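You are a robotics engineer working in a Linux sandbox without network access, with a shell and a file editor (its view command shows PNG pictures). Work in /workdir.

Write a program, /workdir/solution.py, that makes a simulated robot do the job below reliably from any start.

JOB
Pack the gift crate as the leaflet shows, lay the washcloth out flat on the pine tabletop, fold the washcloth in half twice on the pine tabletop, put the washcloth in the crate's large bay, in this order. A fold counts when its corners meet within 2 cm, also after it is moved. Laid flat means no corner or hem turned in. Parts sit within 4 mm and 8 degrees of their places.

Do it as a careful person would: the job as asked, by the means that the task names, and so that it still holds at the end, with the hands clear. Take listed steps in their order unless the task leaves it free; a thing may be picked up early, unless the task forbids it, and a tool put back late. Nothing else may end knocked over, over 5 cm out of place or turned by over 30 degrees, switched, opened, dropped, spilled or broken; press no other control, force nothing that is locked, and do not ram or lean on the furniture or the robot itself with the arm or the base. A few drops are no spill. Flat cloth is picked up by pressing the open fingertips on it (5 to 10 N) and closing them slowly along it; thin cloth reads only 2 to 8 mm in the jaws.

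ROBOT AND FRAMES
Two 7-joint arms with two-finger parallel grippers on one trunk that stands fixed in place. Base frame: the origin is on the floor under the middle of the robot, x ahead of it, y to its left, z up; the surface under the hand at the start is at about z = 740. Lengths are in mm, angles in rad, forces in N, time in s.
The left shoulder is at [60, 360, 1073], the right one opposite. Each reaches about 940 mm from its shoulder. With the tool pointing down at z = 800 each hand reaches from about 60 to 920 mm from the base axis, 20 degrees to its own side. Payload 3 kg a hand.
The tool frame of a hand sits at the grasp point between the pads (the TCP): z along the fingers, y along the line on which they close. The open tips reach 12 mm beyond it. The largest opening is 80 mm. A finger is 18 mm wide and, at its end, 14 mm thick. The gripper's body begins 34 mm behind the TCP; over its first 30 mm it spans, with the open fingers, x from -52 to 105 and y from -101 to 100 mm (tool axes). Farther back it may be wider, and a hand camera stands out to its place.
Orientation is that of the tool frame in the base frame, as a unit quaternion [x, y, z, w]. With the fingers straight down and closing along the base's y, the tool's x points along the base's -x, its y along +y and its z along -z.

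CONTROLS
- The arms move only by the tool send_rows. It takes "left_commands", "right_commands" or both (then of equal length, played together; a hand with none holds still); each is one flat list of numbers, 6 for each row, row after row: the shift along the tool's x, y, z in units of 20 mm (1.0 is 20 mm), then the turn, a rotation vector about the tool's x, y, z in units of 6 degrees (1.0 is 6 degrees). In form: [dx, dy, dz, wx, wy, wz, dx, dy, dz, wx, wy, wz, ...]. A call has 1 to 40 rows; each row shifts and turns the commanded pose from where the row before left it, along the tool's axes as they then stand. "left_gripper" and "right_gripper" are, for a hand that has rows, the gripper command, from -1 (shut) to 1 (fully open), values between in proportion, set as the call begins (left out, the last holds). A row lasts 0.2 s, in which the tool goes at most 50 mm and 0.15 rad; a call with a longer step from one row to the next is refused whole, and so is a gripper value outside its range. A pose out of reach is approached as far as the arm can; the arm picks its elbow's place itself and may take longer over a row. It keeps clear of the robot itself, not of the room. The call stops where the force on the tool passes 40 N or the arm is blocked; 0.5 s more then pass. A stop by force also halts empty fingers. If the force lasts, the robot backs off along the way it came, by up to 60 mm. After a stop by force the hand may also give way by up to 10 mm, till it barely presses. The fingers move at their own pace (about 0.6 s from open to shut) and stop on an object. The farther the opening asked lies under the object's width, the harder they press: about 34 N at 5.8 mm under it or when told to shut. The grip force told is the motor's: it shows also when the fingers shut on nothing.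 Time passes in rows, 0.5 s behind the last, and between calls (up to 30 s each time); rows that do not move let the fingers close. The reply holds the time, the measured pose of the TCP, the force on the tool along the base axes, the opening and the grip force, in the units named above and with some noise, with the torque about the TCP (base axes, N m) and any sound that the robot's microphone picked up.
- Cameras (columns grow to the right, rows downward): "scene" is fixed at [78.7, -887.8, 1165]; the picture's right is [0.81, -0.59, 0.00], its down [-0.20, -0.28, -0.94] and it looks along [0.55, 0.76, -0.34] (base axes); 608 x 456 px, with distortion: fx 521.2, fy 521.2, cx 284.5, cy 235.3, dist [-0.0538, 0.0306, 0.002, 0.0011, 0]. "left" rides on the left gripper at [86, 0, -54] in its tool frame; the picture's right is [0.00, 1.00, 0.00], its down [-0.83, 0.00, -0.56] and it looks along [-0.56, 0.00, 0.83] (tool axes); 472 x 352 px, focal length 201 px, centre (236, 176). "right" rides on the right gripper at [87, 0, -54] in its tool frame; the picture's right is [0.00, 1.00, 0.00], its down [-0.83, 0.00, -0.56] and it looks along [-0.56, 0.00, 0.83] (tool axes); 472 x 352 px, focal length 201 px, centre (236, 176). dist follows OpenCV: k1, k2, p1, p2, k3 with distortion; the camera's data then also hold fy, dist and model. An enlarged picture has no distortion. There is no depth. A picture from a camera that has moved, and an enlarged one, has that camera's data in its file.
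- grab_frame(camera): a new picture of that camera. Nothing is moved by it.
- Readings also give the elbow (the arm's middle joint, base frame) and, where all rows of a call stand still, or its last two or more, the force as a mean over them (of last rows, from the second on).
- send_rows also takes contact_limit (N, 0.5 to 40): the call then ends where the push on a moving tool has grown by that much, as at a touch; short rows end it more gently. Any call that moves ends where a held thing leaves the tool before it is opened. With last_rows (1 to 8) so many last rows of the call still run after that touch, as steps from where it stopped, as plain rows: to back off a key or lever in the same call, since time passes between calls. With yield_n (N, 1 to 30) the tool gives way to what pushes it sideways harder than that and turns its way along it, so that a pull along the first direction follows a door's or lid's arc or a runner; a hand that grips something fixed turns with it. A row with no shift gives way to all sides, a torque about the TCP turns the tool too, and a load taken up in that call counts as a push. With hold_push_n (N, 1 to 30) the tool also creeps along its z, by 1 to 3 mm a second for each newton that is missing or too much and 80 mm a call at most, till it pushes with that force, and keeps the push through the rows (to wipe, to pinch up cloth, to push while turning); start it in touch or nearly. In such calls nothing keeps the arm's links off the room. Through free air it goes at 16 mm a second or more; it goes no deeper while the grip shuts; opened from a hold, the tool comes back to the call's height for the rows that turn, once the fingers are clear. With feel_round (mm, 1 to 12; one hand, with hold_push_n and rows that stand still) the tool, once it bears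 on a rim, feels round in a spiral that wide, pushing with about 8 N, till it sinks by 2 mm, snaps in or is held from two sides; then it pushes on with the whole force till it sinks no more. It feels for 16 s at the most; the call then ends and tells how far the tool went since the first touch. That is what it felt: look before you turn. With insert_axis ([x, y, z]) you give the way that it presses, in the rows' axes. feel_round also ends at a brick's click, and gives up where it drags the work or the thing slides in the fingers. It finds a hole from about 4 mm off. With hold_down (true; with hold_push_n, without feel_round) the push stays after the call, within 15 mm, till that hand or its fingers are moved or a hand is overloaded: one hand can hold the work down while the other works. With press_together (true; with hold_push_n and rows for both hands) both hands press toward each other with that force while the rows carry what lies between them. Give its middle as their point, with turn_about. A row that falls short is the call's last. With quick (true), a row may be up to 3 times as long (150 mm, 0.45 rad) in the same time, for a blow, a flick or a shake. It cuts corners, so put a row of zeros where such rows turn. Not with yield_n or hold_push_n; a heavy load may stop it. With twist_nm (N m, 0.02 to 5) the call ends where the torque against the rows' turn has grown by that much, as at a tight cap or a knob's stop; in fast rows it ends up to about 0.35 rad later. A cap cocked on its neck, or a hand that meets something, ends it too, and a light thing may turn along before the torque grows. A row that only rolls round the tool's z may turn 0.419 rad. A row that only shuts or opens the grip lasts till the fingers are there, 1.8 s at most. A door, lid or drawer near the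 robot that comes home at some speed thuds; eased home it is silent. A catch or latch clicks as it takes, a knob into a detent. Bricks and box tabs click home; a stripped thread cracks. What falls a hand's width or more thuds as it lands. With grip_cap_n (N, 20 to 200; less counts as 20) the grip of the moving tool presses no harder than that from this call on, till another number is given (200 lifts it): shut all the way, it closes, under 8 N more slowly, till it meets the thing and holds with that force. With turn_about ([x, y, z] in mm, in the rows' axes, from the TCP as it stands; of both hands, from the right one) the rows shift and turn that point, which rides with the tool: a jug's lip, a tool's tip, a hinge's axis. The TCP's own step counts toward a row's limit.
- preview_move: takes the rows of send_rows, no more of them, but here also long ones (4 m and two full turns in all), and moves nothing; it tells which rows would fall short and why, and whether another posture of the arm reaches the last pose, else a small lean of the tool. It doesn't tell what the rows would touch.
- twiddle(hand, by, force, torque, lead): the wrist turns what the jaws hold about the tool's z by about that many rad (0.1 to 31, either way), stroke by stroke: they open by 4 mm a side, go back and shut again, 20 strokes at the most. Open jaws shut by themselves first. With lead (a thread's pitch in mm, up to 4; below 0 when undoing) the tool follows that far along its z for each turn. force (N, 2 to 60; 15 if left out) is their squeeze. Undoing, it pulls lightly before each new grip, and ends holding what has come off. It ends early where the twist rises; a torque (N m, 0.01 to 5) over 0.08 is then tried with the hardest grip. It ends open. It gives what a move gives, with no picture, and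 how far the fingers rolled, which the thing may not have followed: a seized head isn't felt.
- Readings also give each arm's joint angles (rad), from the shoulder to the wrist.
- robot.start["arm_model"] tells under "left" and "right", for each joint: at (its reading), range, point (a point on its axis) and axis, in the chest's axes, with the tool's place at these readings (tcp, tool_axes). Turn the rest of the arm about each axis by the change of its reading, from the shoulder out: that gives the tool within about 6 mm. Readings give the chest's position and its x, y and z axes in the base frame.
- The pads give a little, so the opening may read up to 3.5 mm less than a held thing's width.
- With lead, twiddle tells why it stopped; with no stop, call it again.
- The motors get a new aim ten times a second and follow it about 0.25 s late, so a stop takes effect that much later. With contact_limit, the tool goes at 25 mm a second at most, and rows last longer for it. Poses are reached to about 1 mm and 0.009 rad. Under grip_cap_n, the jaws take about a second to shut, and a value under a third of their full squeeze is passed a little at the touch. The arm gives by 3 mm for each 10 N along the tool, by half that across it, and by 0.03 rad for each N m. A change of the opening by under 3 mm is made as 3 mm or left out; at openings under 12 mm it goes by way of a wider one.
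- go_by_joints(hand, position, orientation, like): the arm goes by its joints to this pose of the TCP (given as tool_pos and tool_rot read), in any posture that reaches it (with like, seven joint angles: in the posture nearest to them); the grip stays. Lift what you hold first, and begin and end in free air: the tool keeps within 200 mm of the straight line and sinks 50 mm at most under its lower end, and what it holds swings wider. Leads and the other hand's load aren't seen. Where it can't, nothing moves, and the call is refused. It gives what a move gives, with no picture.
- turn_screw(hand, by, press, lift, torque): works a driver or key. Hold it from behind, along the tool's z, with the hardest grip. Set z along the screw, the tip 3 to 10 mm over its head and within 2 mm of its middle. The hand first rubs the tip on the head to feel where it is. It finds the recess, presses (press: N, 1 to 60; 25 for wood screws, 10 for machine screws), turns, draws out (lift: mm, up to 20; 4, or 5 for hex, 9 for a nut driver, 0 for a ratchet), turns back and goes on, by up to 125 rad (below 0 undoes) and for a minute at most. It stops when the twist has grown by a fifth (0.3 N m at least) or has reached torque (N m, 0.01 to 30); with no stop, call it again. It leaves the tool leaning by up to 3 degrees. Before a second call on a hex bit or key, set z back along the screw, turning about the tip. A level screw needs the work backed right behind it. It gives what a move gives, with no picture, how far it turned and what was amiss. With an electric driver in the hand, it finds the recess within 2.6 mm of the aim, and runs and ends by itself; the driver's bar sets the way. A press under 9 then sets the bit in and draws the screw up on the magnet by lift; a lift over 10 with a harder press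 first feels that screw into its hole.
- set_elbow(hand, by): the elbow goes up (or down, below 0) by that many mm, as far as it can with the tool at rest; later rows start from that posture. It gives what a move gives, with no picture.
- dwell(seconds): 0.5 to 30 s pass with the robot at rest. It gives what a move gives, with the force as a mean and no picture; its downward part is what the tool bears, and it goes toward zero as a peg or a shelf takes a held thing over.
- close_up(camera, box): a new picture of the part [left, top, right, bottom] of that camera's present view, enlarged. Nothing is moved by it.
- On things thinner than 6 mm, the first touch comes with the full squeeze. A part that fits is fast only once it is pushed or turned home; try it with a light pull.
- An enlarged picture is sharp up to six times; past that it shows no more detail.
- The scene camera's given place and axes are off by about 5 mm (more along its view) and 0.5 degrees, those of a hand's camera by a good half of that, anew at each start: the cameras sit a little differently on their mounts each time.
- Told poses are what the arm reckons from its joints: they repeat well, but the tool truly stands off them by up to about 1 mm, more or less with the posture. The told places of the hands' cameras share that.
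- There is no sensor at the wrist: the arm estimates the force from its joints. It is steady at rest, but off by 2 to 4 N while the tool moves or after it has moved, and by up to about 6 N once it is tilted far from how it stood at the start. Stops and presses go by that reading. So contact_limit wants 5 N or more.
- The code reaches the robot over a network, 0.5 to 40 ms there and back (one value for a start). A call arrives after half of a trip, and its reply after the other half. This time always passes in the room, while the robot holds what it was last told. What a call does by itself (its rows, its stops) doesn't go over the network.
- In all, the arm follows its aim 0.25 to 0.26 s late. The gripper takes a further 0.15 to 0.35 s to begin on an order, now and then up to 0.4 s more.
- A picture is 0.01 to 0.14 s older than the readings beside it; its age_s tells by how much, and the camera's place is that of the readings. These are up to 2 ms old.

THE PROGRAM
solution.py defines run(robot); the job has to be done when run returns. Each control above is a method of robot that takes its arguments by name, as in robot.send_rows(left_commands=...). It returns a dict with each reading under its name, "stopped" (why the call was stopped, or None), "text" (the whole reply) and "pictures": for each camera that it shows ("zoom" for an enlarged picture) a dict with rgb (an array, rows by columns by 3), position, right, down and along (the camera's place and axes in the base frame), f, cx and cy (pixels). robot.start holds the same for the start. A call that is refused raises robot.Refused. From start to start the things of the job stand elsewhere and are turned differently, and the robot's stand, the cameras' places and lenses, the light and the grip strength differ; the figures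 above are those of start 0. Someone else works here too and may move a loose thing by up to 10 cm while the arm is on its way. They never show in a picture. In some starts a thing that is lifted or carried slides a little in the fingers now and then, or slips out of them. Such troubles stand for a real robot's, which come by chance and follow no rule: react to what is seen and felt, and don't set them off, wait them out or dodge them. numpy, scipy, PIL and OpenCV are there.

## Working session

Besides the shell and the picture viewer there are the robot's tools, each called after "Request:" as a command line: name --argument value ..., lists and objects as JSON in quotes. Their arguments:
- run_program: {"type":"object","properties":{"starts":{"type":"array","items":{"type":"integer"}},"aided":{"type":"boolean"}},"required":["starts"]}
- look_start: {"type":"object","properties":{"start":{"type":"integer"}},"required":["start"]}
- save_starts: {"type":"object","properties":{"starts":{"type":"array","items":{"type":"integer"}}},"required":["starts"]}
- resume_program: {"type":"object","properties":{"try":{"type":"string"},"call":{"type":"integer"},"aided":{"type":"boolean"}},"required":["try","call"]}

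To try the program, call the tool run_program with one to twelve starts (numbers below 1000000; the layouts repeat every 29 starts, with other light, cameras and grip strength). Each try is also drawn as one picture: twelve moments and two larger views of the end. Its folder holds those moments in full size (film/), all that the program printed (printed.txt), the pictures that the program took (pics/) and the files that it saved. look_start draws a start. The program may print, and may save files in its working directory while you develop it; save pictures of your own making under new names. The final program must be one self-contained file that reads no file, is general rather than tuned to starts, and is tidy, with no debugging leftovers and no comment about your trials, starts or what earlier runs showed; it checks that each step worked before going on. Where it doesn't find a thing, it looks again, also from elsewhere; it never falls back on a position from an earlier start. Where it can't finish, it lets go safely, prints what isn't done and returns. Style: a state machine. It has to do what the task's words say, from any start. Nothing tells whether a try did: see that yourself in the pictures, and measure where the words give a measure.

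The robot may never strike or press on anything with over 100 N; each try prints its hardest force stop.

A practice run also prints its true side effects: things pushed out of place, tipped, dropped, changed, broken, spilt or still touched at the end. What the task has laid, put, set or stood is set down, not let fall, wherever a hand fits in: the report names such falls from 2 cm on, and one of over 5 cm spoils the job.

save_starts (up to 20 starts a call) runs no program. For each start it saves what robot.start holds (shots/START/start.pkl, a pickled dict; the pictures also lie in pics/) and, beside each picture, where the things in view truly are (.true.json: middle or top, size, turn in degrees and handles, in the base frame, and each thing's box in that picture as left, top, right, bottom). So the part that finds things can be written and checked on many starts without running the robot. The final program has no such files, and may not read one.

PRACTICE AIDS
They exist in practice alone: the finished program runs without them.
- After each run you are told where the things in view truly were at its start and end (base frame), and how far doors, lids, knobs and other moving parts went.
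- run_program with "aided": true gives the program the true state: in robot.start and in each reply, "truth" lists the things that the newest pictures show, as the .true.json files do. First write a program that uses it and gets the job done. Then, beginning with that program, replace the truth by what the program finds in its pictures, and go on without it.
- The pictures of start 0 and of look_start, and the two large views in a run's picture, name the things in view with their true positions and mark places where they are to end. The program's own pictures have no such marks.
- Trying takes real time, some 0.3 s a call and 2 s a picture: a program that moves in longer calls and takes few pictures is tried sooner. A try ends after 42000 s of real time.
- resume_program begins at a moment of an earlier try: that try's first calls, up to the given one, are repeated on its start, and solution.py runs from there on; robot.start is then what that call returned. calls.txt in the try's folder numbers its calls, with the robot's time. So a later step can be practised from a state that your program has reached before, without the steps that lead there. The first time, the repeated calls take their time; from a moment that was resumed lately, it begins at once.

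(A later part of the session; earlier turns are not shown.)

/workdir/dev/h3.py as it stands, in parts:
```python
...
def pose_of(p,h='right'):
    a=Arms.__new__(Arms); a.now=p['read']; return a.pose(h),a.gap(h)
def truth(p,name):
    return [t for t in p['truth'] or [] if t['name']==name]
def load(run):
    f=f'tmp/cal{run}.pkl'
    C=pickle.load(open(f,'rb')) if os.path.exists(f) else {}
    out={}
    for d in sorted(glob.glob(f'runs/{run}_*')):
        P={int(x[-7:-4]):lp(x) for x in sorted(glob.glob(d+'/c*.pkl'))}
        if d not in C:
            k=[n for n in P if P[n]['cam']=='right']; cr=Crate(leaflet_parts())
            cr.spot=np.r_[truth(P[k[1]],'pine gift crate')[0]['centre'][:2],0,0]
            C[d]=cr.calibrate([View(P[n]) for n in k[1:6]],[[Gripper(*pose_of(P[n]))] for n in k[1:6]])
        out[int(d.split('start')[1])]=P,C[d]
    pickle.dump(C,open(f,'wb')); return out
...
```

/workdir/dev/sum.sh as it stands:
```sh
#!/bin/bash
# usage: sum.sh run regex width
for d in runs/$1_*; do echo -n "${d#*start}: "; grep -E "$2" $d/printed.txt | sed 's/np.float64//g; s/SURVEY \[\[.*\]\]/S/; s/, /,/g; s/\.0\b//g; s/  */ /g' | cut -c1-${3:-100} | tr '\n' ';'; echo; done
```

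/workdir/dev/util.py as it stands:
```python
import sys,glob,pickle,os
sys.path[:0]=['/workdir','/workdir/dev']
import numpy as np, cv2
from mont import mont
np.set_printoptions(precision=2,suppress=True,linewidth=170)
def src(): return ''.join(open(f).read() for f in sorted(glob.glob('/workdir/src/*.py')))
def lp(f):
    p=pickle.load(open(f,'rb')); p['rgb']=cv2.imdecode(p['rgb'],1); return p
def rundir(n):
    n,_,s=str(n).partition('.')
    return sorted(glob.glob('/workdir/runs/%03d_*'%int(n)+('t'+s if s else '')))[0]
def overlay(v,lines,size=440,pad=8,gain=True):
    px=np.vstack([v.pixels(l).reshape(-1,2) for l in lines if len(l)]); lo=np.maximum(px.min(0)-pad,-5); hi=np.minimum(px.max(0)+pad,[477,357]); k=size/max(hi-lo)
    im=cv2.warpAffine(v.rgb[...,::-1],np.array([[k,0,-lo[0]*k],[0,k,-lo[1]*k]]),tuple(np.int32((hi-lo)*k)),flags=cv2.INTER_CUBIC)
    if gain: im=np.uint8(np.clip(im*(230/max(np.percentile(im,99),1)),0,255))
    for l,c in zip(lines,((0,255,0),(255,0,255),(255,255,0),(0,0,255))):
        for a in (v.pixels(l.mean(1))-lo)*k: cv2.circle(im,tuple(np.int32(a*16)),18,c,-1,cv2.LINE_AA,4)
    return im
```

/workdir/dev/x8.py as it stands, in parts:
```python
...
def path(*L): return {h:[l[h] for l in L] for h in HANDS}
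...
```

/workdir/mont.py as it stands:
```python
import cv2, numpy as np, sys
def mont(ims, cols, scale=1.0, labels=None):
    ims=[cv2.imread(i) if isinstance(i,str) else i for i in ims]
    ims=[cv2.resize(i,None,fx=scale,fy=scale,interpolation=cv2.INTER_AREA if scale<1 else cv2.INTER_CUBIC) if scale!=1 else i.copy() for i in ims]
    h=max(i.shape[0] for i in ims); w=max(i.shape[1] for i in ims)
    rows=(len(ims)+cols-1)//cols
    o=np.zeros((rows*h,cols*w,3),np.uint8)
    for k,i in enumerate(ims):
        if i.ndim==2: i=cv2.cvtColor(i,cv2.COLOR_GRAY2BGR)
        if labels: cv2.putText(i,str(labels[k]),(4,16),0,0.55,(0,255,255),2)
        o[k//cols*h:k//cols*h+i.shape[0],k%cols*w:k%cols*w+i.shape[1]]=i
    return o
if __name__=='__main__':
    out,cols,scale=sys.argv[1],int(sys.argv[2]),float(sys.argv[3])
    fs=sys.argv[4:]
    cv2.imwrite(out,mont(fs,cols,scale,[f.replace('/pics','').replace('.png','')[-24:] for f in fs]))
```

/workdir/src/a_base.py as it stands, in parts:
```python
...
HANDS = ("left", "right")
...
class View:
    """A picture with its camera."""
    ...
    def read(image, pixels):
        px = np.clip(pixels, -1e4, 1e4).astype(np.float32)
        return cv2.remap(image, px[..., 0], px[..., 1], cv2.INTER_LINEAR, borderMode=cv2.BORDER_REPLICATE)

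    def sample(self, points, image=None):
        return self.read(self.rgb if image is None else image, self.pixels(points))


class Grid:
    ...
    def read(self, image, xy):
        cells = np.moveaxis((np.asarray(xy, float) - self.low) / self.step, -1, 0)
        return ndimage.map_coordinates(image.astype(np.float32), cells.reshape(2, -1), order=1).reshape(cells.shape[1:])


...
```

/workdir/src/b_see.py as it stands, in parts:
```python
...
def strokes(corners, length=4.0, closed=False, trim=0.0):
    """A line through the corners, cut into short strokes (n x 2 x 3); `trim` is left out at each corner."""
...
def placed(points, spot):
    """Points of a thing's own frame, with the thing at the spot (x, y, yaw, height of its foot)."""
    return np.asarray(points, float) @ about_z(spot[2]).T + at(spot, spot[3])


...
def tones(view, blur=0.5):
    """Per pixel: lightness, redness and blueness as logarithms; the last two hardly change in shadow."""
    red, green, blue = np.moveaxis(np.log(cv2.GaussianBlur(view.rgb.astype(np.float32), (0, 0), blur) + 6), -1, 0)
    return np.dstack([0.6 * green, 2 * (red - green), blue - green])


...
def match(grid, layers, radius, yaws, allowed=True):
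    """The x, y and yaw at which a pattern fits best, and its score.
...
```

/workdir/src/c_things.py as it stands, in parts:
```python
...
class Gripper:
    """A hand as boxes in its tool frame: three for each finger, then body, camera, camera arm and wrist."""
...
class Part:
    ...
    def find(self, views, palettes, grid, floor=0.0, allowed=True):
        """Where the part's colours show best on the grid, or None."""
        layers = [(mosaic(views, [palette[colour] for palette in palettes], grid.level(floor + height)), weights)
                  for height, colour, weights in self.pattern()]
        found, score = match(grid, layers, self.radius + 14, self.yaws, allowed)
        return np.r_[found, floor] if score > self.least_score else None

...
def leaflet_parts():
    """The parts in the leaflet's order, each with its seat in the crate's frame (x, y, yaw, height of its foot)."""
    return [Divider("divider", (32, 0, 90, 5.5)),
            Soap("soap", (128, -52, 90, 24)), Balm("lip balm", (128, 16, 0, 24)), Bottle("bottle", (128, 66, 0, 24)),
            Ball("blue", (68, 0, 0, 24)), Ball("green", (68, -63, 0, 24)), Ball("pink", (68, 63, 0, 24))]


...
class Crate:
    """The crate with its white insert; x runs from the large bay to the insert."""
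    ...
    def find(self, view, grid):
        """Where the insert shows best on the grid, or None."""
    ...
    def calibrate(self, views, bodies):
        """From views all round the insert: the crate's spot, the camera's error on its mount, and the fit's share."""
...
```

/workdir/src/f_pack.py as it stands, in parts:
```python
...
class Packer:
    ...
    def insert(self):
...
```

```bash
cd /workdir
dev/sum.sh 019 '^[a-z_]+: |CRASH' 60 | sed 's/the //g' | cut -c1-520; dev/sum.sh 019 'VAR|FLAT|FOLD|TWIST|BAY|HOLD' 70
```

```text
101: pick: pink ball is not where it was;pick: pink ball is not where it was;check_crate: soap is not in its seat;pick: no grip fits soap;pick: no grip fits soap;find_crate: crate is not where it was;find_crate: crate is not where it was;find_crate: crate is not where it was;pick: no grip fits soap;find_crate: crate is not where it was;
102: check_crate: divider is not in its seat;pick: divider is not in jaws;pick: divider is not in jaws;pick: divider is not in jaws;pick: divider is not in jaws;pick: divider is not in jaws;pick: divider is not in jaws;pick: divider is not in jaws;pick: divider is not in jaws;pick: divider is not in jaws;pick: divider is not in jaws;pick: divider is not in jaws;pick: divider is not in jaws;pick: divider is not in jaws;
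104: pick: blue ball is not where it was;
108: check_crate: lip balm is not in its seat;pick: no grip fits lip balm;pick: no grip fits lip balm;pick: no grip fits lip balm;pick: no grip fits lip balm;pick: no grip fits lip balm;pick: no grip fits lip balm;pick: no grip fits lip balm;pick: no grip fits lip balm;pick: no grip fits lip balm;pick: no grip fits lip balm;pick: no grip fits lip balm;pick: no grip fits lip balm;pick: no grip fits lip balm;
109: 
112: carry: soap is not in jaws;pick: soap is not where it was;carry: crate is not where it was;carry: crate is not where it was;carry: crate is not where it was;carry: crate is not where it was;carry: bottle is not in jaws;carry: crate is not where it was;carry: crate is not where it was;carry: right hand was stopped on its way: stopped in row;pick: bottle is not where it was;pick: bottle is not where it was;pick: bottle is not where it was;pick: bottle is not where it was;pick: bottle is not where it was;pick: bo
113: 
115: pick: soap is not where it was;
58: carry: right hand was stopped on its way: stopped in row;carry: right hand was stopped on its way: stopped in row;pick: divider is not in jaws;pick: divider is not in jaws;pick: divider is not in jaws;pick: divider is not in jaws;pick: divider is not in jaws;pick: divider is not in jaws;pick: divider is not in jaws;pick: divider is not in jaws;pick: divider is not in jaws;pick: divider is not in jaws;pick: divider is not where it was;pick: divider is not in jaws;pick: divider is not where it was;
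88: pick: left hand was stopped on its way: out of reach;carry: left hand was stopped on its way: out of reach;carry: left hand was stopped on its way: out of reach;carry: left hand was stopped on its way: out of reach;carry: left hand was stopped on its way: out of reach;carry: left hand was stopped on its way: out of reach;carry: left hand was stopped on its way: out of reach;carry: left hand was stopped on its way: out of reach;insert: soap does not go in;
90: carry: divider's end does not show;carry: divider's end does not show;carry: divider's end does not show;carry: divider's end does not show;carry: divider's end does not show;carry: divider's end does not show;spread: right hand has no proper hold of washcloth;
94: check_crate: soap is not in its seat;pick: soap is not where it was;pick: soap is not where it was;pick: no grip fits soap;pick: soap is not where it was;pick: no grip fits soap;pick: soap is not where it was;pick: soap is not where it was;pick: soap is not where it was;pick: no grip fits soap;pick: fingers met something above soap;pick: no grip fits soap;pick: no grip fits soap;pick: no grip fits soap;
101: VAR 1;
102: VAR 1;
104: VAR 2;HOLD [7.5];HOLD [4.3];HOLD [2.6,3];FLAT 1 10;HOLD [4.2,4.2];FOLD1 [-3,7,6] [0,0,6] top 35;HOLD [5.1];FOLD2 [[-3,8,6],[7,-14,6],[2,-2,22]] max 24 top 42;TWIST [[7,5,4],[-14,6,24],[7,15,29]] max 23 top 30;HOLD [11.8];BAY [[5,1,6],[-16,-17,8],[5,-10,20]] max 28 top 36;
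108: VAR 0;
109: VAR 0;HOLD [5];HOLD [4.6];HOLD [4.7,4.2];FLAT 1 8;HOLD [6.1,4.9];FOLD1 [-5,4,6] [-3,0,6] top 33;HOLD [5.5];FOLD2 [[-5,4,6],[2,-8,11],[0,5,18]] max 14 top 32;TWIST [[5,6,8],[-6,1,15],[8,3,22]] max 14 top 27;HOLD [10.6];BAY [[1,0,6],[-9,-11,10],[5,-13,17]] max 15 top 37;
112: VAR 2;
113: VAR 1;HOLD [4.1];HOLD [4.1];HOLD [3.8,3.8];FLAT 1 9;HOLD [4.1,4.1];FOLD1 [-3,7,6] [-1,1,6] top 33;HOLD [5.2];FOLD2 [[-3,7,6],[5,-12,10],[4,6,18]] max 21 top 38;TWIST [[8,5,9],[-9,-1,17],[11,2,23]] max 20 top 31;HOLD [9.6];BAY [[4,-2,5],[-13,-17,9],[7,-16,16]] max 23 top 37;
115: VAR 2;HOLD [7];HOLD [3.8];HOLD [2.7,3.8];FLAT 0.99 11;HOLD [4.1,4.3];FOLD1 [-3,7,6] [-2,0,6] top 23;HOLD [4.9];FOLD2 [[-4,7,6],[5,-9,11],[2,7,21]] max 18 top 35;TWIST [[8,7,6],[-7,1,16],[10,5,21]] max 17 top 29;HOLD [9.5];BAY [[1,0,6],[-10,-14,10],[6,-13,18]] max 18 top 38;
58: VAR 2;
88: VAR 0;HOLD [4.4];HOLD [3.3];HOLD [4.1,3];FLAT 1 7;HOLD [7,4.4];FOLD1 [-10,2,5] [-10,1,3] top 41;HOLD [5.2];FOLD2 [[-10,3,6],[-4,-8,13],[2,6,18]] max 15 top 39;TWIST [[3,9,-1],[-7,8,13],[7,2,21]] max 15 top 40;HOLD [10.4];BAY [[-2,0,6],[-13,-12,11],[1,-20,17]] max 20 top 36;
90: VAR 0;HOLD [4.2];HOLD [0];HOLD [4.4];HOLD [6.8];HOLD [4.4,6.8];FLAT 1 9;HOLD [4.2,4.2];FOLD1 [-6,7,6] [-5,-1,5] top 36;HOLD [5.2];FOLD2 [[-6,7,6],[5,-9,11],[3,6,24]] max 19 top 38;TWIST [[7,8,4],[-9,2,16],[7,7,26]] max 17 top 29;HOLD [10];BAY [[1,-2,6],[-12,-18,12],[3,-18,21]] max 22 top 36;
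94: VAR 1;
```

```bash
cd /workdir && dev/sum.sh 019 'END|DEPTH' 30 | sed 's/DEPTH //g; s/ ball//g' | cut -c1-260; for d in runs/019_*; do n=$(grep -n -m1 -A40 "DEPTH pink" $d/printed.txt | grep -E "meas|shows" | head -14 | sed -E 's/.*shows [a-z ]+ ([0-9.]+)/s\1;/; s/.*meas ([a-z]+)[a-z ]* \[ *([-0-9.]+) +([-0-9.]+) +([-0-9.]+).*\] \[ *([-0-9.]+) +([-0-9.]+) +([-0-9.]+).*\] ([0-9.]+)/\1 \2 \3 \4 \5 \6 \7 \8/' | awk 'NF>2{printf "%s %.1f,%.1f %s ",substr($1,1,3),$5-$2,$6-$3,$8} NF==1{printf "%s",$1}'); echo "${d#*start} $n"; done
```

```text
101: END [1.5 0.6];divider 6.6;soap 24;lip balm 24.1;bottle 23.9;blue 24.3;green 24.1;pink 24.1;
102: END [-2. -0.7];divider 6.2;soap 6;soap 22.7;lip balm 23.9;bottle 24.4;blue 24;green 24.3;pink 24;
104: END [-2. 0.5];divider 5.9;soap 23.7;lip balm 35;lip balm 23.8;bottle 23.8;blue 25.9;green 23.7;pink 24.1;
108: END [1. 0.5];divider 6;soap 5.9;soap 22.6;lip balm 24;bottle 24;blue 24.1;green 24.2;pink 28;
109: END [ 0.2 -0. ];divider 6.2;soap 23.9;lip balm 23.7;bottle 23.7;blue 23.6;green 23.5;pink 27.6;
112: END [0.6 0.1];divider 5.7;soap 6.3;soap 23.1;lip balm 5.9;lip balm 22.8;bottle 0;bottle 0;bottle 2.5;bottle 2.5;bottle 0.1;bottle 0.1;bottle -0.3;bottle -0.3;bottle -0.3;bottle -0.3;bottle -0.2;bottle -0.2;
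113: END [-1. 0.2];divider 6.2;soap 34.1;soap 23.9;lip balm 23.8;bottle 24;blue 24.2;green 23.8;pink 24;
115: END [-1. 0.1];divider 6.3;soap 23.9;lip balm 24;bottle 24.2;blue 26.3;green 24;pink 24.1;
58: 
88: divider 4.9;divider 4.9;divider 4.9;divider 4.8;divider 5.1;divider 4.9;divider 4.9;divider 4.9;divider 5.1;divider 5.1;divider 4.7;divider 4.7;divider 4.9;divider 4.9;END [ 1.9 -0. ];divider 5.8;soap 34.8;soap 34.6;soap 34.6;soap 34.7;soap 34.6;soap 34.5;
90: divider 5.2;divider 5.2;divider 5.1;divider 5.1;divider 5;divider 5;divider 5;divider 4.9;divider 5.2;divider 5.2;divider 5.1;divider 5.1;END [1.9 0.9];divider 5.9;soap 23.8;lip balm 23.8;bottle 23.9;blue 24.4;green 26.4;pink 24.1;
94: END [-2.1 0.4];divider 6;soap 23.9;lip balm 24.1;bottle 24;blue 23.7;green 24.3;pink 28;
101 div -1.1,0.2 0.51 s1.0;s1.0;soa -2.3,-4.6 0.62 s1.0;s0.96;lip -1.8,-4.6 0.6 s0.5;s0.54;bot -1.8,-3.6 0.51 s0.5;s0.67;blu -1.0,-4.4 0.72 s1.0;
102 div 2.7,5.3 0.6 s1.0;s1.0;soa 1.3,-1.0 0.75 s1.0;s1.0;lip 2.2,-2.2 0.59 s0.5;s0.95;bot 2.3,-0.4 0.37 s0.49;s0.62;blu 1.1,-1.5 0.82 s1.0;
104 div -0.1,0.7 0.61 s1.0;s1.0;soa -0.7,0.3 0.66 s1.0;s1.0;lip 0.9,-0.4 0.61 s0.5;s0.58;bot -0.9,1.5 0.58 s0.5;s0.65;blu 0.4,0.3 0.68 s1.0;
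108 div -0.9,-1.4 0.59 s1.0;s1.0;soa 0.1,-1.4 0.4 s0.98;s0.86;lip -1.9,-5.8 0.66 s0.5;s0.56;bot -0.2,-5.3 0.6 s0.45;s0.61;blu -2.0,-6.3 0.94 s1.0;
109 div 0.8,-0.7 0.43 s1.0;s1.0;soa 0.9,-4.7 0.59 s1.0;s0.93;lip 0.8,-4.8 0.61 s0.5;s0.5;bot 0.9,-3.7 0.42 s0.48;s0.53;blu 1.8,-4.3 0.74 s0.96;
112 
113 div -0.8,-1.8 0.66 s1.0;s1.0;soa 0.5,0.4 0.75 s1.0;s1.0;lip 0.3,0.1 0.6 s0.5;s0.61;bot 1.1,0.5 0.66 s0.55;s0.64;blu -0.7,0.4 0.96 s1.0;
115 div -0.5,-0.7 0.54 s1.0;s1.0;soa 0.3,0.3 0.7 s1.0;s1.0;lip -1.2,-0.2 0.7 s0.5;s0.59;bot -0.4,0.2 0.53 s0.59;s0.63;blu 0.3,0.5 0.75 s1.0;
58 
88 div 0.1,-1.0 0.6 s1.0;s1.0;soa 0.2,-0.3 0.71 s1.0;s1.0;lip 1.0,-0.3 0.6 s0.5;s0.54;bot 0.3,-0.6 0.54 s0.5;s0.61;blu -1.4,-1.1 0.85 s1.0;
90 div 0.1,1.4 0.52 s1.0;s1.0;soa 0.2,1.2 0.63 s1.0;s1.0;lip 0.6,0.4 0.6 s0.5;s0.7;bot 1.4,-0.7 0.55 s0.48;s0.62;blu -1.8,0.6 0.62 s1.0;
94 div -0.6,0.5 0.29 s1.0;s1.0;soa -0.5,-6.0 0.72 s0.92;s0.92;lip 2.6,-3.9 0.39 s0.5;s0.5;bot -1.4,-4.7 0.39 s0.44;s0.46;blu 0.0,-5.9 0.75 s0.92;
```

```bash
cd /workdir && cat > dev/h7.py <<'E'
import sys,re; sys.path.insert(0,'dev')
from h3 import *
def cals(d):
    f=d+'/cal.pk'
    if not os.path.exists(f):
        out={}
        P={int(x[-7:-4]):lp(x) for x in sorted(glob.glob(d+'/c[0-9]*.pkl'))[:20]}
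        t=[t for p in P.values() for t in truth(p,'pine gift crate')][0]
        for h in HANDS:
            k=[n for n in P if P[n]['cam']==h][1:6]; cr=Crate(leaflet_parts()); cr.spot=np.r_[t['centre'][:2],0,0]
            vs=[View(P[n]) for n in k]; spot,mount,_=cr.calibrate(vs,[[Gripper(*pose_of(P[n],h))] for n in k])
            seam=placed(strokes([(98,-85,35),(98,85,35)]),spot)
            out[h]=mount,np.median([v.sample(seam,tones(v)).reshape(-1,3) for v in vs],(0,1))*[0,1,1]+[0,-.05,.1]
        pickle.dump(out,open(f,'wb'))
    return pickle.load(open(f,'rb'))
def sightings(d):
    """(picture number, part name, logged spot, share) for crate sightings while carrying"""
    out=[]; part=None; last=None; held=False
    for l in open(d+'/printed.txt'):
        if l.startswith('PLAN'): part=re.match(r'PLAN (.*) (left|right)',l)[1]
        if l.startswith('check_crate'): break
        m=re.match(r'\s+#(\d+) close_up',l)
        if m: last=int(m[1])
        if 'grip_cap' in l: held=True
        if l.startswith('  crate') and held:
            v=[float(x) for x in re.findall(r'-?\d+\.?\d*',l)]; out.append((last,part,np.array(v[:4]),v[4])); held=False
    return out
if __name__=='__main__':
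  ims=[];lab=[]
  for d in sorted(glob.glob('runs/019_*')):
    s=d.split('start')[1]; C=cals(d); o=s
    for n,name,spot,share in sightings(d):
        p=lp(d+'/c%03d.pkl'%n); t=truth(p,'pine gift crate') or truth(p,"crate's large bay")
        if not t: o+=' %s ?'%name[:3]; continue
        t=t[0]; c=np.array(t.get('centre') or t.get('top'))[:2]+((64.5,0) if 'bay' in t['name'] else 0)
        e=spot[:2]-c; o+=' %s %.1f,%.1f,%.1f %.2f|'%(name[:3],*e,spot[2],share)
        if (abs(e).max()>3 or share<0.5) and len(ims)<8 and lab.count(s)<2:
            v=View(p,C[p['cam']][0]); im=np.uint8(np.clip(v.rgb[...,::-1]*(230/np.percentile(v.rgb,99)),0,255))
            ims.append(im); lab.append(s)
    print(o)
  cv2.imwrite('tmp/a.png',mont(ims,4,0.9,lab))
E
sed -i "s#d+'/c\*.pkl'#d+'/c[0-9]*.pkl'#" dev/h3.py; python3 dev/h7.py
```

```text
101 div -0.3,-0.1,0.1 0.98| soa -0.8,-0.8,0.1 0.91| lip -0.4,0.4,0.0 0.96| bot -0.6,0.1,0.2 1.00| blu -0.4,0.0,0.1 1.00| gre -0.3,-0.2,0.1 1.00| pin 0.5,4.9,0.6 0.83|
102 div -1.2,0.4,-0.0 0.90| soa -0.5,-0.2,-0.2 0.93| soa -1.8,0.5,-0.0 0.83| lip -1.7,0.3,-0.1 0.94| bot -1.9,0.1,-0.2 0.83| blu -0.1,-0.2,0.1 0.62| gre -0.3,-0.7,-0.4 0.58| pin -1.2,-1.2,0.3 0.63|
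104 div 0.9,-0.8,0.0 0.97| soa 0.7,-0.2,0.0 0.94| lip -1.3,-0.7,0.0 1.00| bot -1.0,-0.1,-0.0 0.93| blu 0.0,-0.8,-0.0 0.99| gre 1.0,-1.1,0.1 0.94| pin 1.4,-1.4,0.0 1.00|
108 div -0.4,1.3,0.1 0.97| soa 0.1,1.1,0.2 0.88| soa -0.1,0.3,0.2 0.85| lip 0.2,0.6,0.2 0.98| bot 0.9,-0.1,0.5 0.81| blu -0.1,0.8,0.1 0.98| gre 0.2,0.4,0.6 0.82| pin 0.9,6.7,0.3 0.83|
109 div -0.7,2.1,0.1 0.98| soa -0.7,1.5,0.1 0.97| lip -0.7,1.9,0.1 0.84| bot -0.2,1.9,0.1 0.96| blu -0.6,2.3,0.0 0.82| gre -0.6,1.8,-0.1 0.98| pin -0.2,7.9,-0.1 0.92|
112 div 0.3,-0.3,0.1 0.91| soa 1.2,0.4,-0.0 0.96| soa 0.5,0.1,-0.0 0.71| soa 0.0,-0.8,0.2 0.75| lip 0.7,-0.1,-0.0 0.64| lip 0.3,-1.0,0.2 0.77| bot 0.6,0.9,-0.1 0.48| bot 0.4,1.0,-0.1 0.47| bot 1.1,0.7,-0.1 0.46| bot 0.4,1.0,-0.1 0.45| bot 1.5,1.0,-0.0 0.91| bot 0.6,0.6,-0.1 0.46| bot 1.3,0.7,-0.1 0.47| bot 1.5,1.3,-0.1 0.91|
113 div 0.4,-0.3,0.2 0.98| soa 0.8,-0.6,0.2 0.80| lip 0.8,-0.4,0.1 0.93| bot 1.4,0.4,-0.1 0.90| blu 1.2,0.4,0.1 0.95| gre 1.2,-1.3,0.6 0.78| pin 0.4,-0.6,0.1 0.94|
115 div -0.4,-0.8,0.0 0.97| soa -0.3,-0.9,-0.0 1.00| lip 0.2,-0.4,-0.2 0.91| bot 0.3,-0.7,-0.1 0.98| blu 0.0,-0.7,-0.1 1.00| gre -0.2,-0.8,-0.2 1.00| pin 0.5,-1.1,-0.1 0.90|
58 div -0.3,0.3,-0.0 1.00| div -0.1,0.2,-0.0 0.84| div -0.1,0.5,-0.1 0.86| div -0.5,0.2,0.0 0.86| div -0.2,0.3,-0.0 0.87| div -0.3,0.2,-0.0 0.85| div -0.2,0.4,-0.0 0.86| div -0.3,0.4,-0.0 0.86| div -0.3,0.1,-0.0 0.86| div -0.3,0.8,-0.0 0.87| div -0.4,0.3,0.0 0.89| div -0.5,-0.5,-0.1 0.74| div -0.3,0.3,0.0 0.87|
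88 div -1.1,-1.3,-0.1 1.00| div -0.5,-0.6,-0.1 1.00| div -0.7,-0.2,-0.1 0.90| div -0.4,-0.6,-0.1 0.98| div -0.1,-1.0,-0.1 0.99| div -0.3,-0.9,-0.1 0.98| div -0.5,-0.8,-0.1 0.98| div -0.6,-0.6,-0.0 0.91| soa -0.6,-2.7,-0.3 0.64| soa -0.9,-1.7,-0.3 0.96| lip -0.4,-2.1,-0.4 1.00| bot -0.5,-1.5,-0.6 0.71| blu -1.1,-0.9,-0.3 0.95| gre -0.6,-0.8,-0.5 1.00| pin -0.2,-1.1,-0.4 1.00|
90 div -0.3,1.2,0.0 1.00| div -0.5,1.0,0.0 1.00| div -0.2,0.9,0.0 1.00| div -0.3,0.8,0.0 1.00| div -0.5,0.4,0.0 0.99| div -0.3,1.0,0.0 1.00| div 0.6,0.7,-0.2 0.97| soa -0.5,0.9,0.2 0.96| lip -0.5,1.2,0.2 0.95| bot 0.1,0.9,0.2 0.99| blu -0.7,1.5,0.0 0.96| gre -0.2,-0.9,0.4 0.66| pin 0.0,1.0,0.2 1.00|
94 div 0.2,-0.7,0.1 0.97| soa -1.1,0.0,0.0 0.99| lip 0.6,-1.0,0.1 0.93| bot 0.3,-0.7,-0.3 0.86| blu 0.7,-1.0,0.0 0.95| gre 0.1,-1.5,-0.1 0.88| pin 1.2,4.4,-0.1 0.92|
```

View /workdir/tmp/a.png

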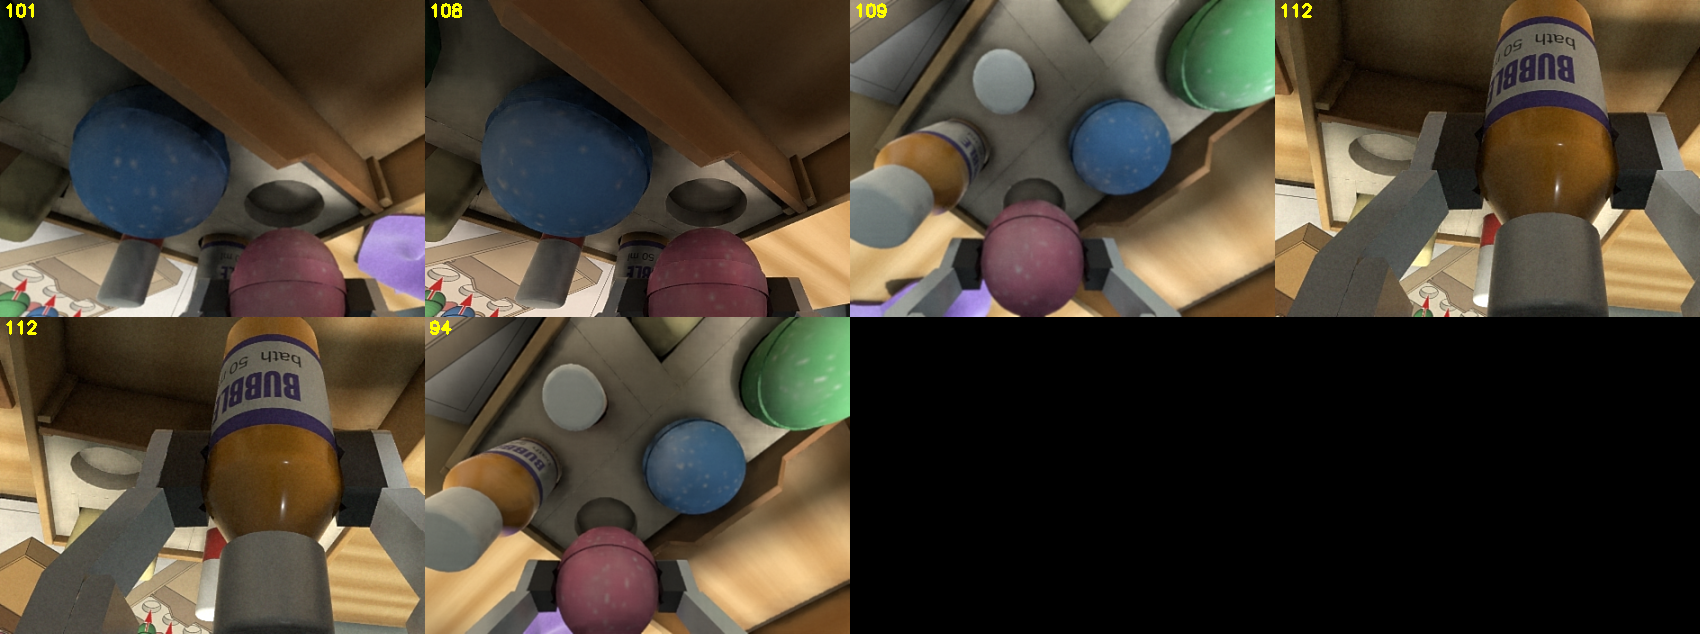

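```bash
cd /workdir && f() { n=$(grep -n -m1 "$2" runs/019_start$1/printed.txt | cut -d: -f1); echo "== $1"; sed -n "$((n-$3)),$((n+$4))p" runs/019_start$1/printed.txt | cut -c1-$5; }; f 58 "^carry:" 5 3 330; f 88 "^pick:" 2 0 330;  f 88 "^carry:" 5 0 330; f 112 "^carry: the soap" 4 0 200; f 112 "^carry: the bottle" 4 0 200; f 112 "^carry: the right" 4 0 260; f 90 "^carry:" 3 0 150; f 88 "^insert:" 16 0 130 | grep -v DEPTH; for s in 94 108 109 104 90; do grep "~ gift ball" runs/019_start$s/printed.txt | grep -v " t0" | tail -2 | tr -s ' ' | tr '\n' ' '; echo; done
```

```text
== 58
  #40 t59.9 R[9] [565.4,-240.1,791.0] y176.2 l[0.1,-0.1] F[1.7,-1.2,0.4] g20.8 contact_limit=9
  #41 t61.1 R[1] [565.4,-240.1,791.0] y175.6 l[0.1,-0.1] F[1.8,-1.4,0.4] g5.0 grip_cap_n=30
  #42 t62.2 R[3] [565.2,-239.9,813.3] y175.6 l[0.1,-0.1] F[-0.1,-0.8,-0.5] g4.7 
        ~ crate divider [554, -239, 771] y-4 t0
  #43 t62.9 R[15] [565.3,-239.4,818.5] y175.8 l[0.2,-0.1] F[-0.2,-0.1,-0.3] g0.0  STOP stopped in row 1 (right hand): the held thing left the tool; the commanded pose is now the measured one TXT stopped in row 1 (right hand): the held thing left the tool; the commanded pose is now the measured one
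carry: the right hand was stopped on its way: stopped in row 1 (right hand): the held thing left the tool; the commanded pose is now the measured one
  #44 t64.0 R[1] [565.4,-239.4,818.4] y175.8 l[0.2,-0.1] F[-0.0,-0.1,0.2] g13.0 
  #45 t65.1 R[3] [565.5,-239.8,856.4] y175.8 l[0.2,-0.1] F[-1.3,-1.1,-1.5] g13.0 
  #46 t70.3 R[21] [619.7,-119.8,1079.0] y-0.1 l[0.0,0.1] F[-1.5,-1.1,-1.0] g80.0 
== 88
PLAN divider left 0.0 5.0 -5 -90 True
  #39 t61.8 L[17] [401.6,-276.5,829.7] y-4.8 l[-0.2,0.0] F[1.9,1.3,-2.2] g21.1  TXT left hand out of reach,approached as far as the arm can: row 16 (row 16: the arm would meet the other arm; short by 4.0 mm and 0.0 rad)
pick: the left hand was stopped on its way: out of reach
== 88
        ~ divider rest [414, -278, 749] y-95 t0
  #56 t91.8 L[2] [399.6,-278.3,813.0] y-4.8 l[-0.0,-0.2] F[0.5,0.6,-2.7] g5.2 
        ~ crate divider [413, -279, 793] y-5 t0
  #57 t92.6 L[15] [400.4,-278.7,822.8] y-4.8 l[-0.0,-0.2] F[0.8,1.6,-2.9] g5.2  TXT left hand out of reach,approached as far as the arm can: row 1 (row 1: the arm would meet the other arm; short by 10.0 mm and 0.0 rad)
        ~ crate divider [414, -279, 803] y-5 t0
carry: the left hand was stopped on its way: out of reach
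== 112
  #55 t84.9 L[1] [528.1,-245.7,774.1] y-106.6 l[-5.7,-19.2] F[-1.6,2.5,1.1] g55.9 grip_cap_n=30
        ~ guest soap [529, -244, 760] y-17 t0
  #56 t86.3 L[3] [527.8,-245.6,796.1] y-106.6 l[-5.7,-19.1] F[-2.3,2.0,-1.7] g40.8  STOP stopped in row 3 (left hand): the held thing left the tool; the commanded pose is now the measured one TXT stop
        ~ guest soap [528, -245, 760] y-16 t0
carry: the soap is not in the jaws
== 112
  #223 t387.2 R[1] [782.6,-171.0,793.9] y0.0 l[0.2,0.0] F[0.5,0.8,0.1] g31.7 grip_cap_n=30
        ~ bubble bath bottle [781, -171, 782] y41 t0
  #224 t388.9 R[2] [782.3,-171.1,816.7] y-0.0 l[0.3,0.1] F[0.6,-1.2,0.2] g24.2 
        ~ bubble bath bottle [781, -171, 782] y45 t0
carry: the bottle is not in the jaws
== 112
  #285 t485.9 R[2] [783.6,-170.3,815.8] y14.9 l[0.1,0.2] F[-0.2,-0.4,0.0] g31.7 
        ~ bubble bath bottle [782, -171, 804] y45 t0
  #286 t488.7 R[14] [652.1,60.7,856.5] y14.9 l[0.2,0.0] F[-1.1,0.4,0.4] g21.8  STOP stopped in row 12 (right hand): the held thing left the tool; the commanded pose is now the measured one TXT stopped in row 12 (right hand): the held thing left the tool; the c
        ~ bubble bath bottle [690, 14, 788] y40 t0
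carry: the right hand was stopped on its way: stopped in row 12 (right hand): the held thing left the tool; the commanded pose is now the measured one
== 90
        ~ crate divider [652, -104, 822] y-90 t0
        ~ leaflet [822, -10, 531] y-90 t0
  #45 close_up {'camera': 'left', 'box': [144, 0, 335, 169]}
carry: the divider's end does not show
== 88
  #240 t387.3 R[2] [631.3,-177.7,820.6] y-0.6 l[10.1,-0.3] F[-0.5,0.6,-1.0] g55.9 
        ~ guest soap [631, -177, 807] y-90 t0
  #241 t389.1 R[10] [631.7,-175.6,808.8] y-0.6 l[10.0,-0.2] F[-0.3,0.2,-0.9] g55.9 contact_limit=8 STOP stopped in row 6 (right ha
        ~ guest soap [631, -175, 795] y-90 t0
  #242 t390.0 R[2] [632.6,-174.9,820.3] y0.0 l[9.6,0.1] F[0.4,-1.0,-1.6] g55.9 
        ~ guest soap [632, -174, 807] y-90 t1
  #243 t391.8 R[10] [633.1,-175.3,808.7] y-0.1 l[10.3,0.2] F[-0.1,0.5,0.2] g55.9 contact_limit=8 STOP stopped in row 7 (right hand
        ~ guest soap [632, -174, 795] y-90 t0
  #244 t392.8 R[2] [631.8,-178.2,820.0] y-0.5 l[10.0,-0.2] F[-0.1,-0.1,-1.1] g55.9 
        ~ guest soap [631, -177, 806] y-90 t0
  #245 t394.7 R[10] [633.2,-177.5,808.6] y-0.5 l[10.0,-0.3] F[0.7,1.0,-0.9] g55.9 contact_limit=8 STOP stopped in row 7 (right han
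        ~ guest soap [632, -177, 795] y-90 t1
insert: the soap does not go in
 ~ gift ball [674, 92, 813] y130 t1  ~ gift ball [675, 88, 791] y130 t8 
 ~ gift ball [772, 42, 793] y68 t1 
 ~ gift ball [677, -11, 791] y-20 t8 

 ~ gift ball [626, -139, 792] y168 t1  ~ gift ball [625, -138, 790] y168 t6 
```

```bash
cd /workdir && grep -m2 PLAN runs/019_start90/printed.txt; grep -h PLAN runs/019_start112/printed.txt | head -9; python3 - <<'E'
import sys; sys.path.insert(0,'dev')
from util import *
import re
ims=[];lab=[]
def add(s,n):
    p=lp(f'runs/019_start{s}/c{n:03d}.pkl'); ims.append(np.uint8(np.clip(p['rgb'][...,::-1]*(235/np.percentile(p['rgb'],99)),0,255))); lab.append(f'{s}:{n}')
add(90,45)
for s in (101,108,113):
    L=open(f'runs/019_start{s}/printed.txt').read()
    m=re.search(r'PLAN (pink|green) ball \w+ -[234]0.*?#(\d+) close_up',L,re.S)
    if m: add(s,int(m[2]))
cv2.imwrite('tmp/a.png',mont(ims,4,0.9,lab))
E
```

```text
PLAN divider left 20.0 5.0 -7 -90 True
PLAN divider left 20.0 5.0 -7 -90 True
PLAN divider left 0.0 5.0 7 -90 True
PLAN soap left 20.0 56.0 -107 0 True
PLAN soap left 20.0 56.0 -106 0 True
PLAN soap right 0.0 24.0 -15 0 False
PLAN soap left -20.0 56.0 -90 -180 True
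PLAN lip balm right 0.0 19.4 30 30 False
PLAN lip balm left -20.0 19.4 -165 -180 True
PLAN bottle right 0.0 34.0 15 15 False
PLAN bottle right 0.0 34.0 15 15 False
```

View /workdir/tmp/a.png

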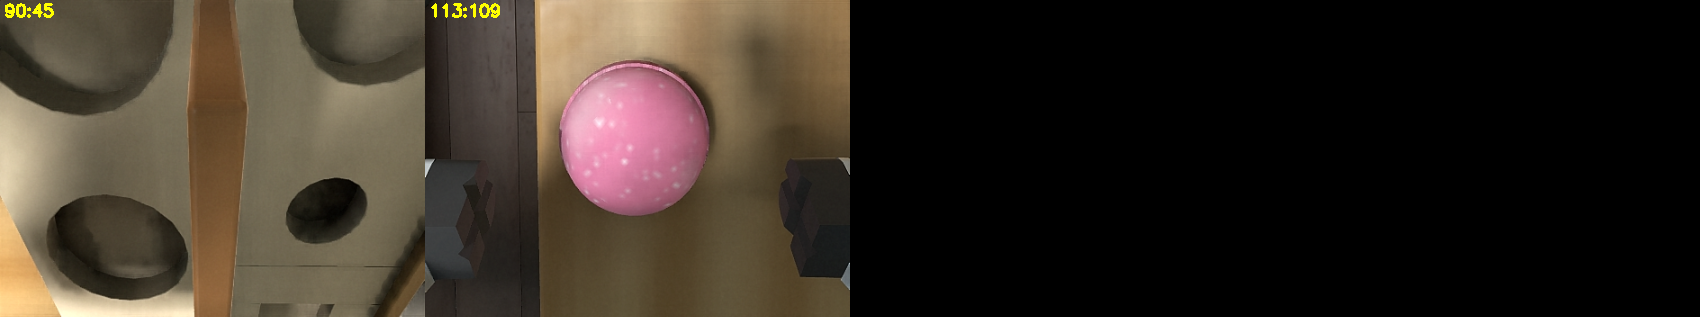

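```bash
cd /workdir
cat > dev/cl.py <<'E'
import sys,re; sys.path.insert(0,'dev')
from util import *
# cl.py RUN starts tags [scale]: pictures before each cloth tag
ims=[];lab=[]; tags=sys.argv[3].split(',')
for s in sys.argv[2].split(','):
    d=rundir(sys.argv[1]+'.'+s); L=open(d+'/printed.txt').read()
    for tag in tags:
        cam='scene' if tag.endswith('s') else 'left'; i=L.find('\n'+tag.rstrip('s')+' ')
        if i<0: ims.append(np.zeros((352,472,3),'u1')); lab.append(s); continue
        n=int(re.findall(r"#(\d+) close_up \{'camera': '%s"%cam,L[:i])[-1]); p=lp(d+'/c%03d.pkl'%n)
        ims.append(cv2.resize(np.uint8(np.clip(p['rgb'][...,::-1]*(240/np.percentile(p['rgb'],99.5)),0,255)),(472,352))); lab.append(f'{s}:{n} {tag}')
cv2.imwrite('tmp/a.png',mont(ims,len(tags) if len(tags)>2 else 6,float(sys.argv[4]) if len(sys.argv)>4 else .7,lab))
E
python3 dev/cl.py 19 104,109,115,88 FOLD1,FOLD1s,FOLD2,BAY,BAYs; python3 - <<'E'
import sys; sys.path.insert(0,'dev')
from util import *
for s in (104,113,115,88):
    last=None;o=str(s)
    for f in sorted(glob.glob(f'runs/019_start{s}/c[0-9]*.pkl')):
        p=pickle.load(open(f,'rb'))
        for t in p['truth']:
            if 'bay' in t['name']:
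                c=np.array(t.get('top') or t['centre'])[:2]
                if last is not None and np.abs(c-last).max()>1.5: o+=' %s:%s'%(f[-7:-4],c-last)
                last=c
    print(o)
E
grep -n -A14 "^FOLD1" runs/019_start113/printed.txt | grep -v cloth | cut -c1-120 | head -3;  grep -B22 "^FOLD1" runs/019_start113/printed.txt | grep -v cloth | cut -c1-170
```

```text
104 161:[-1. -5.]
113 147:[-2. -8.]
115 157:[-2. -6.]
88 228:[0. 4.]
327:FOLD1 [-3,7,6] [-1,1,6] top 33.0
328-  #168 t319.1 L[18] [617.1,264.0,766.1] y-89.4 l[0.2,0.0] F[0.5,-1.1,-0.4] g60.0 
329-  #169 t320.5 L[4] [617.3,264.3,760.4] y-89.4 l[0.2,0.0] F[-0.3,-1.0,1.5] g60.0 hold_push_n=5
  #154 close_up {'camera': 'left', 'box': [106, 2, 345, 217]}
SHAPE 0.99 [297. 294. 298. 291.] [5. 4. 2. 5.]
  #155 close_up {'camera': 'scene', 'box': [103, 234, 266, 356]}
FLAT 1.0 9.0
  #156 t291.8 L[19] [669.8,316.4,759.1] y-86.8 l[-0.2,-0.2] F[0.0,-1.1,-0.3] g45.8 R[19] [682.3,96.4,761.1] y93.1 l[0.1,-0.1] F[-0.2,2.5,-0.4] g45.5 
  #157 t293.1 L[4] [670.2,316.1,755.9] y-86.8 l[0.0,-0.2] F[-1.7,-0.4,5.3] g45.8 R[4] [682.5,96.6,756.5] y93.0 l[0.2,0.0] F[-0.5,0.5,4.1] g45.5 hold_push_n=7
  #158 t295.4 L[1] [670.8,316.2,755.9] y-86.6 l[-0.1,-0.2] F[-0.3,-0.9,6.7] g4.1 R[1] [683.1,97.1,756.4] y93.0 l[0.3,0.2] F[1.7,0.8,6.4] g4.1 hold_push_n=7 grip_cap_n=200
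HOLD [4.1, 4.1]
  #159 t300.7 L[21] [451.4,306.1,901.8] y-90.0 l[-0.2,-0.1] F[-0.2,-1.2,-1.4] g4.1 R[21] [452.1,84.2,901.5] y90.1 l[-0.6,-0.4] F[1.5,1.1,-1.3] g4.1 
  #160 t304.5 L[16] [667.2,304.5,785.9] y-90.4 l[0.0,0.3] F[0.9,0.2,-0.3] g4.1 R[16] [667.3,86.0,786.0] y90.2 l[0.2,0.3] F[-0.4,2.0,-0.3] g4.1 
  #161 t306.2 L[2] [667.6,304.7,785.7] y-90.2 l[-0.1,0.2] F[-0.5,-0.6,-0.2] g80.0 R[2] [667.6,85.3,785.5] y89.8 l[0.0,0.3] F[-0.4,1.8,-0.5] g80.0 
  #162 t307.7 L[5] [676.8,305.7,899.3] y-89.7 l[-0.2,0.3] F[-0.7,-0.8,-0.2] g80.0 R[5] [677.8,84.9,898.8] y89.8 l[0.0,0.3] F[3.7,0.6,-1.1] g80.0 
  #163 t311.1 R[13] [448.6,-399.2,1040.0] y45.0 l[-0.1,0.3] F[1.5,1.8,-2.1] g80.0 
  #164 t314.7 L[15] [702.2,220.1,1060.5] y0.0 l[-13.8,-0.3] F[-1.7,-1.1,-0.1] g80.0 
  #165 grab_frame {'camera': 'left'}
  #166 close_up {'camera': 'left', 'box': [102, 20, 335, 157]}
SHAPE 0.51 [149. 296. 150. 299.] [5. 4. 3. 5.]
  #167 close_up {'camera': 'scene', 'box': [129, 233, 294, 357]}
FOLD1 [-3,7,6] [-1,1,6] top 33.0
```

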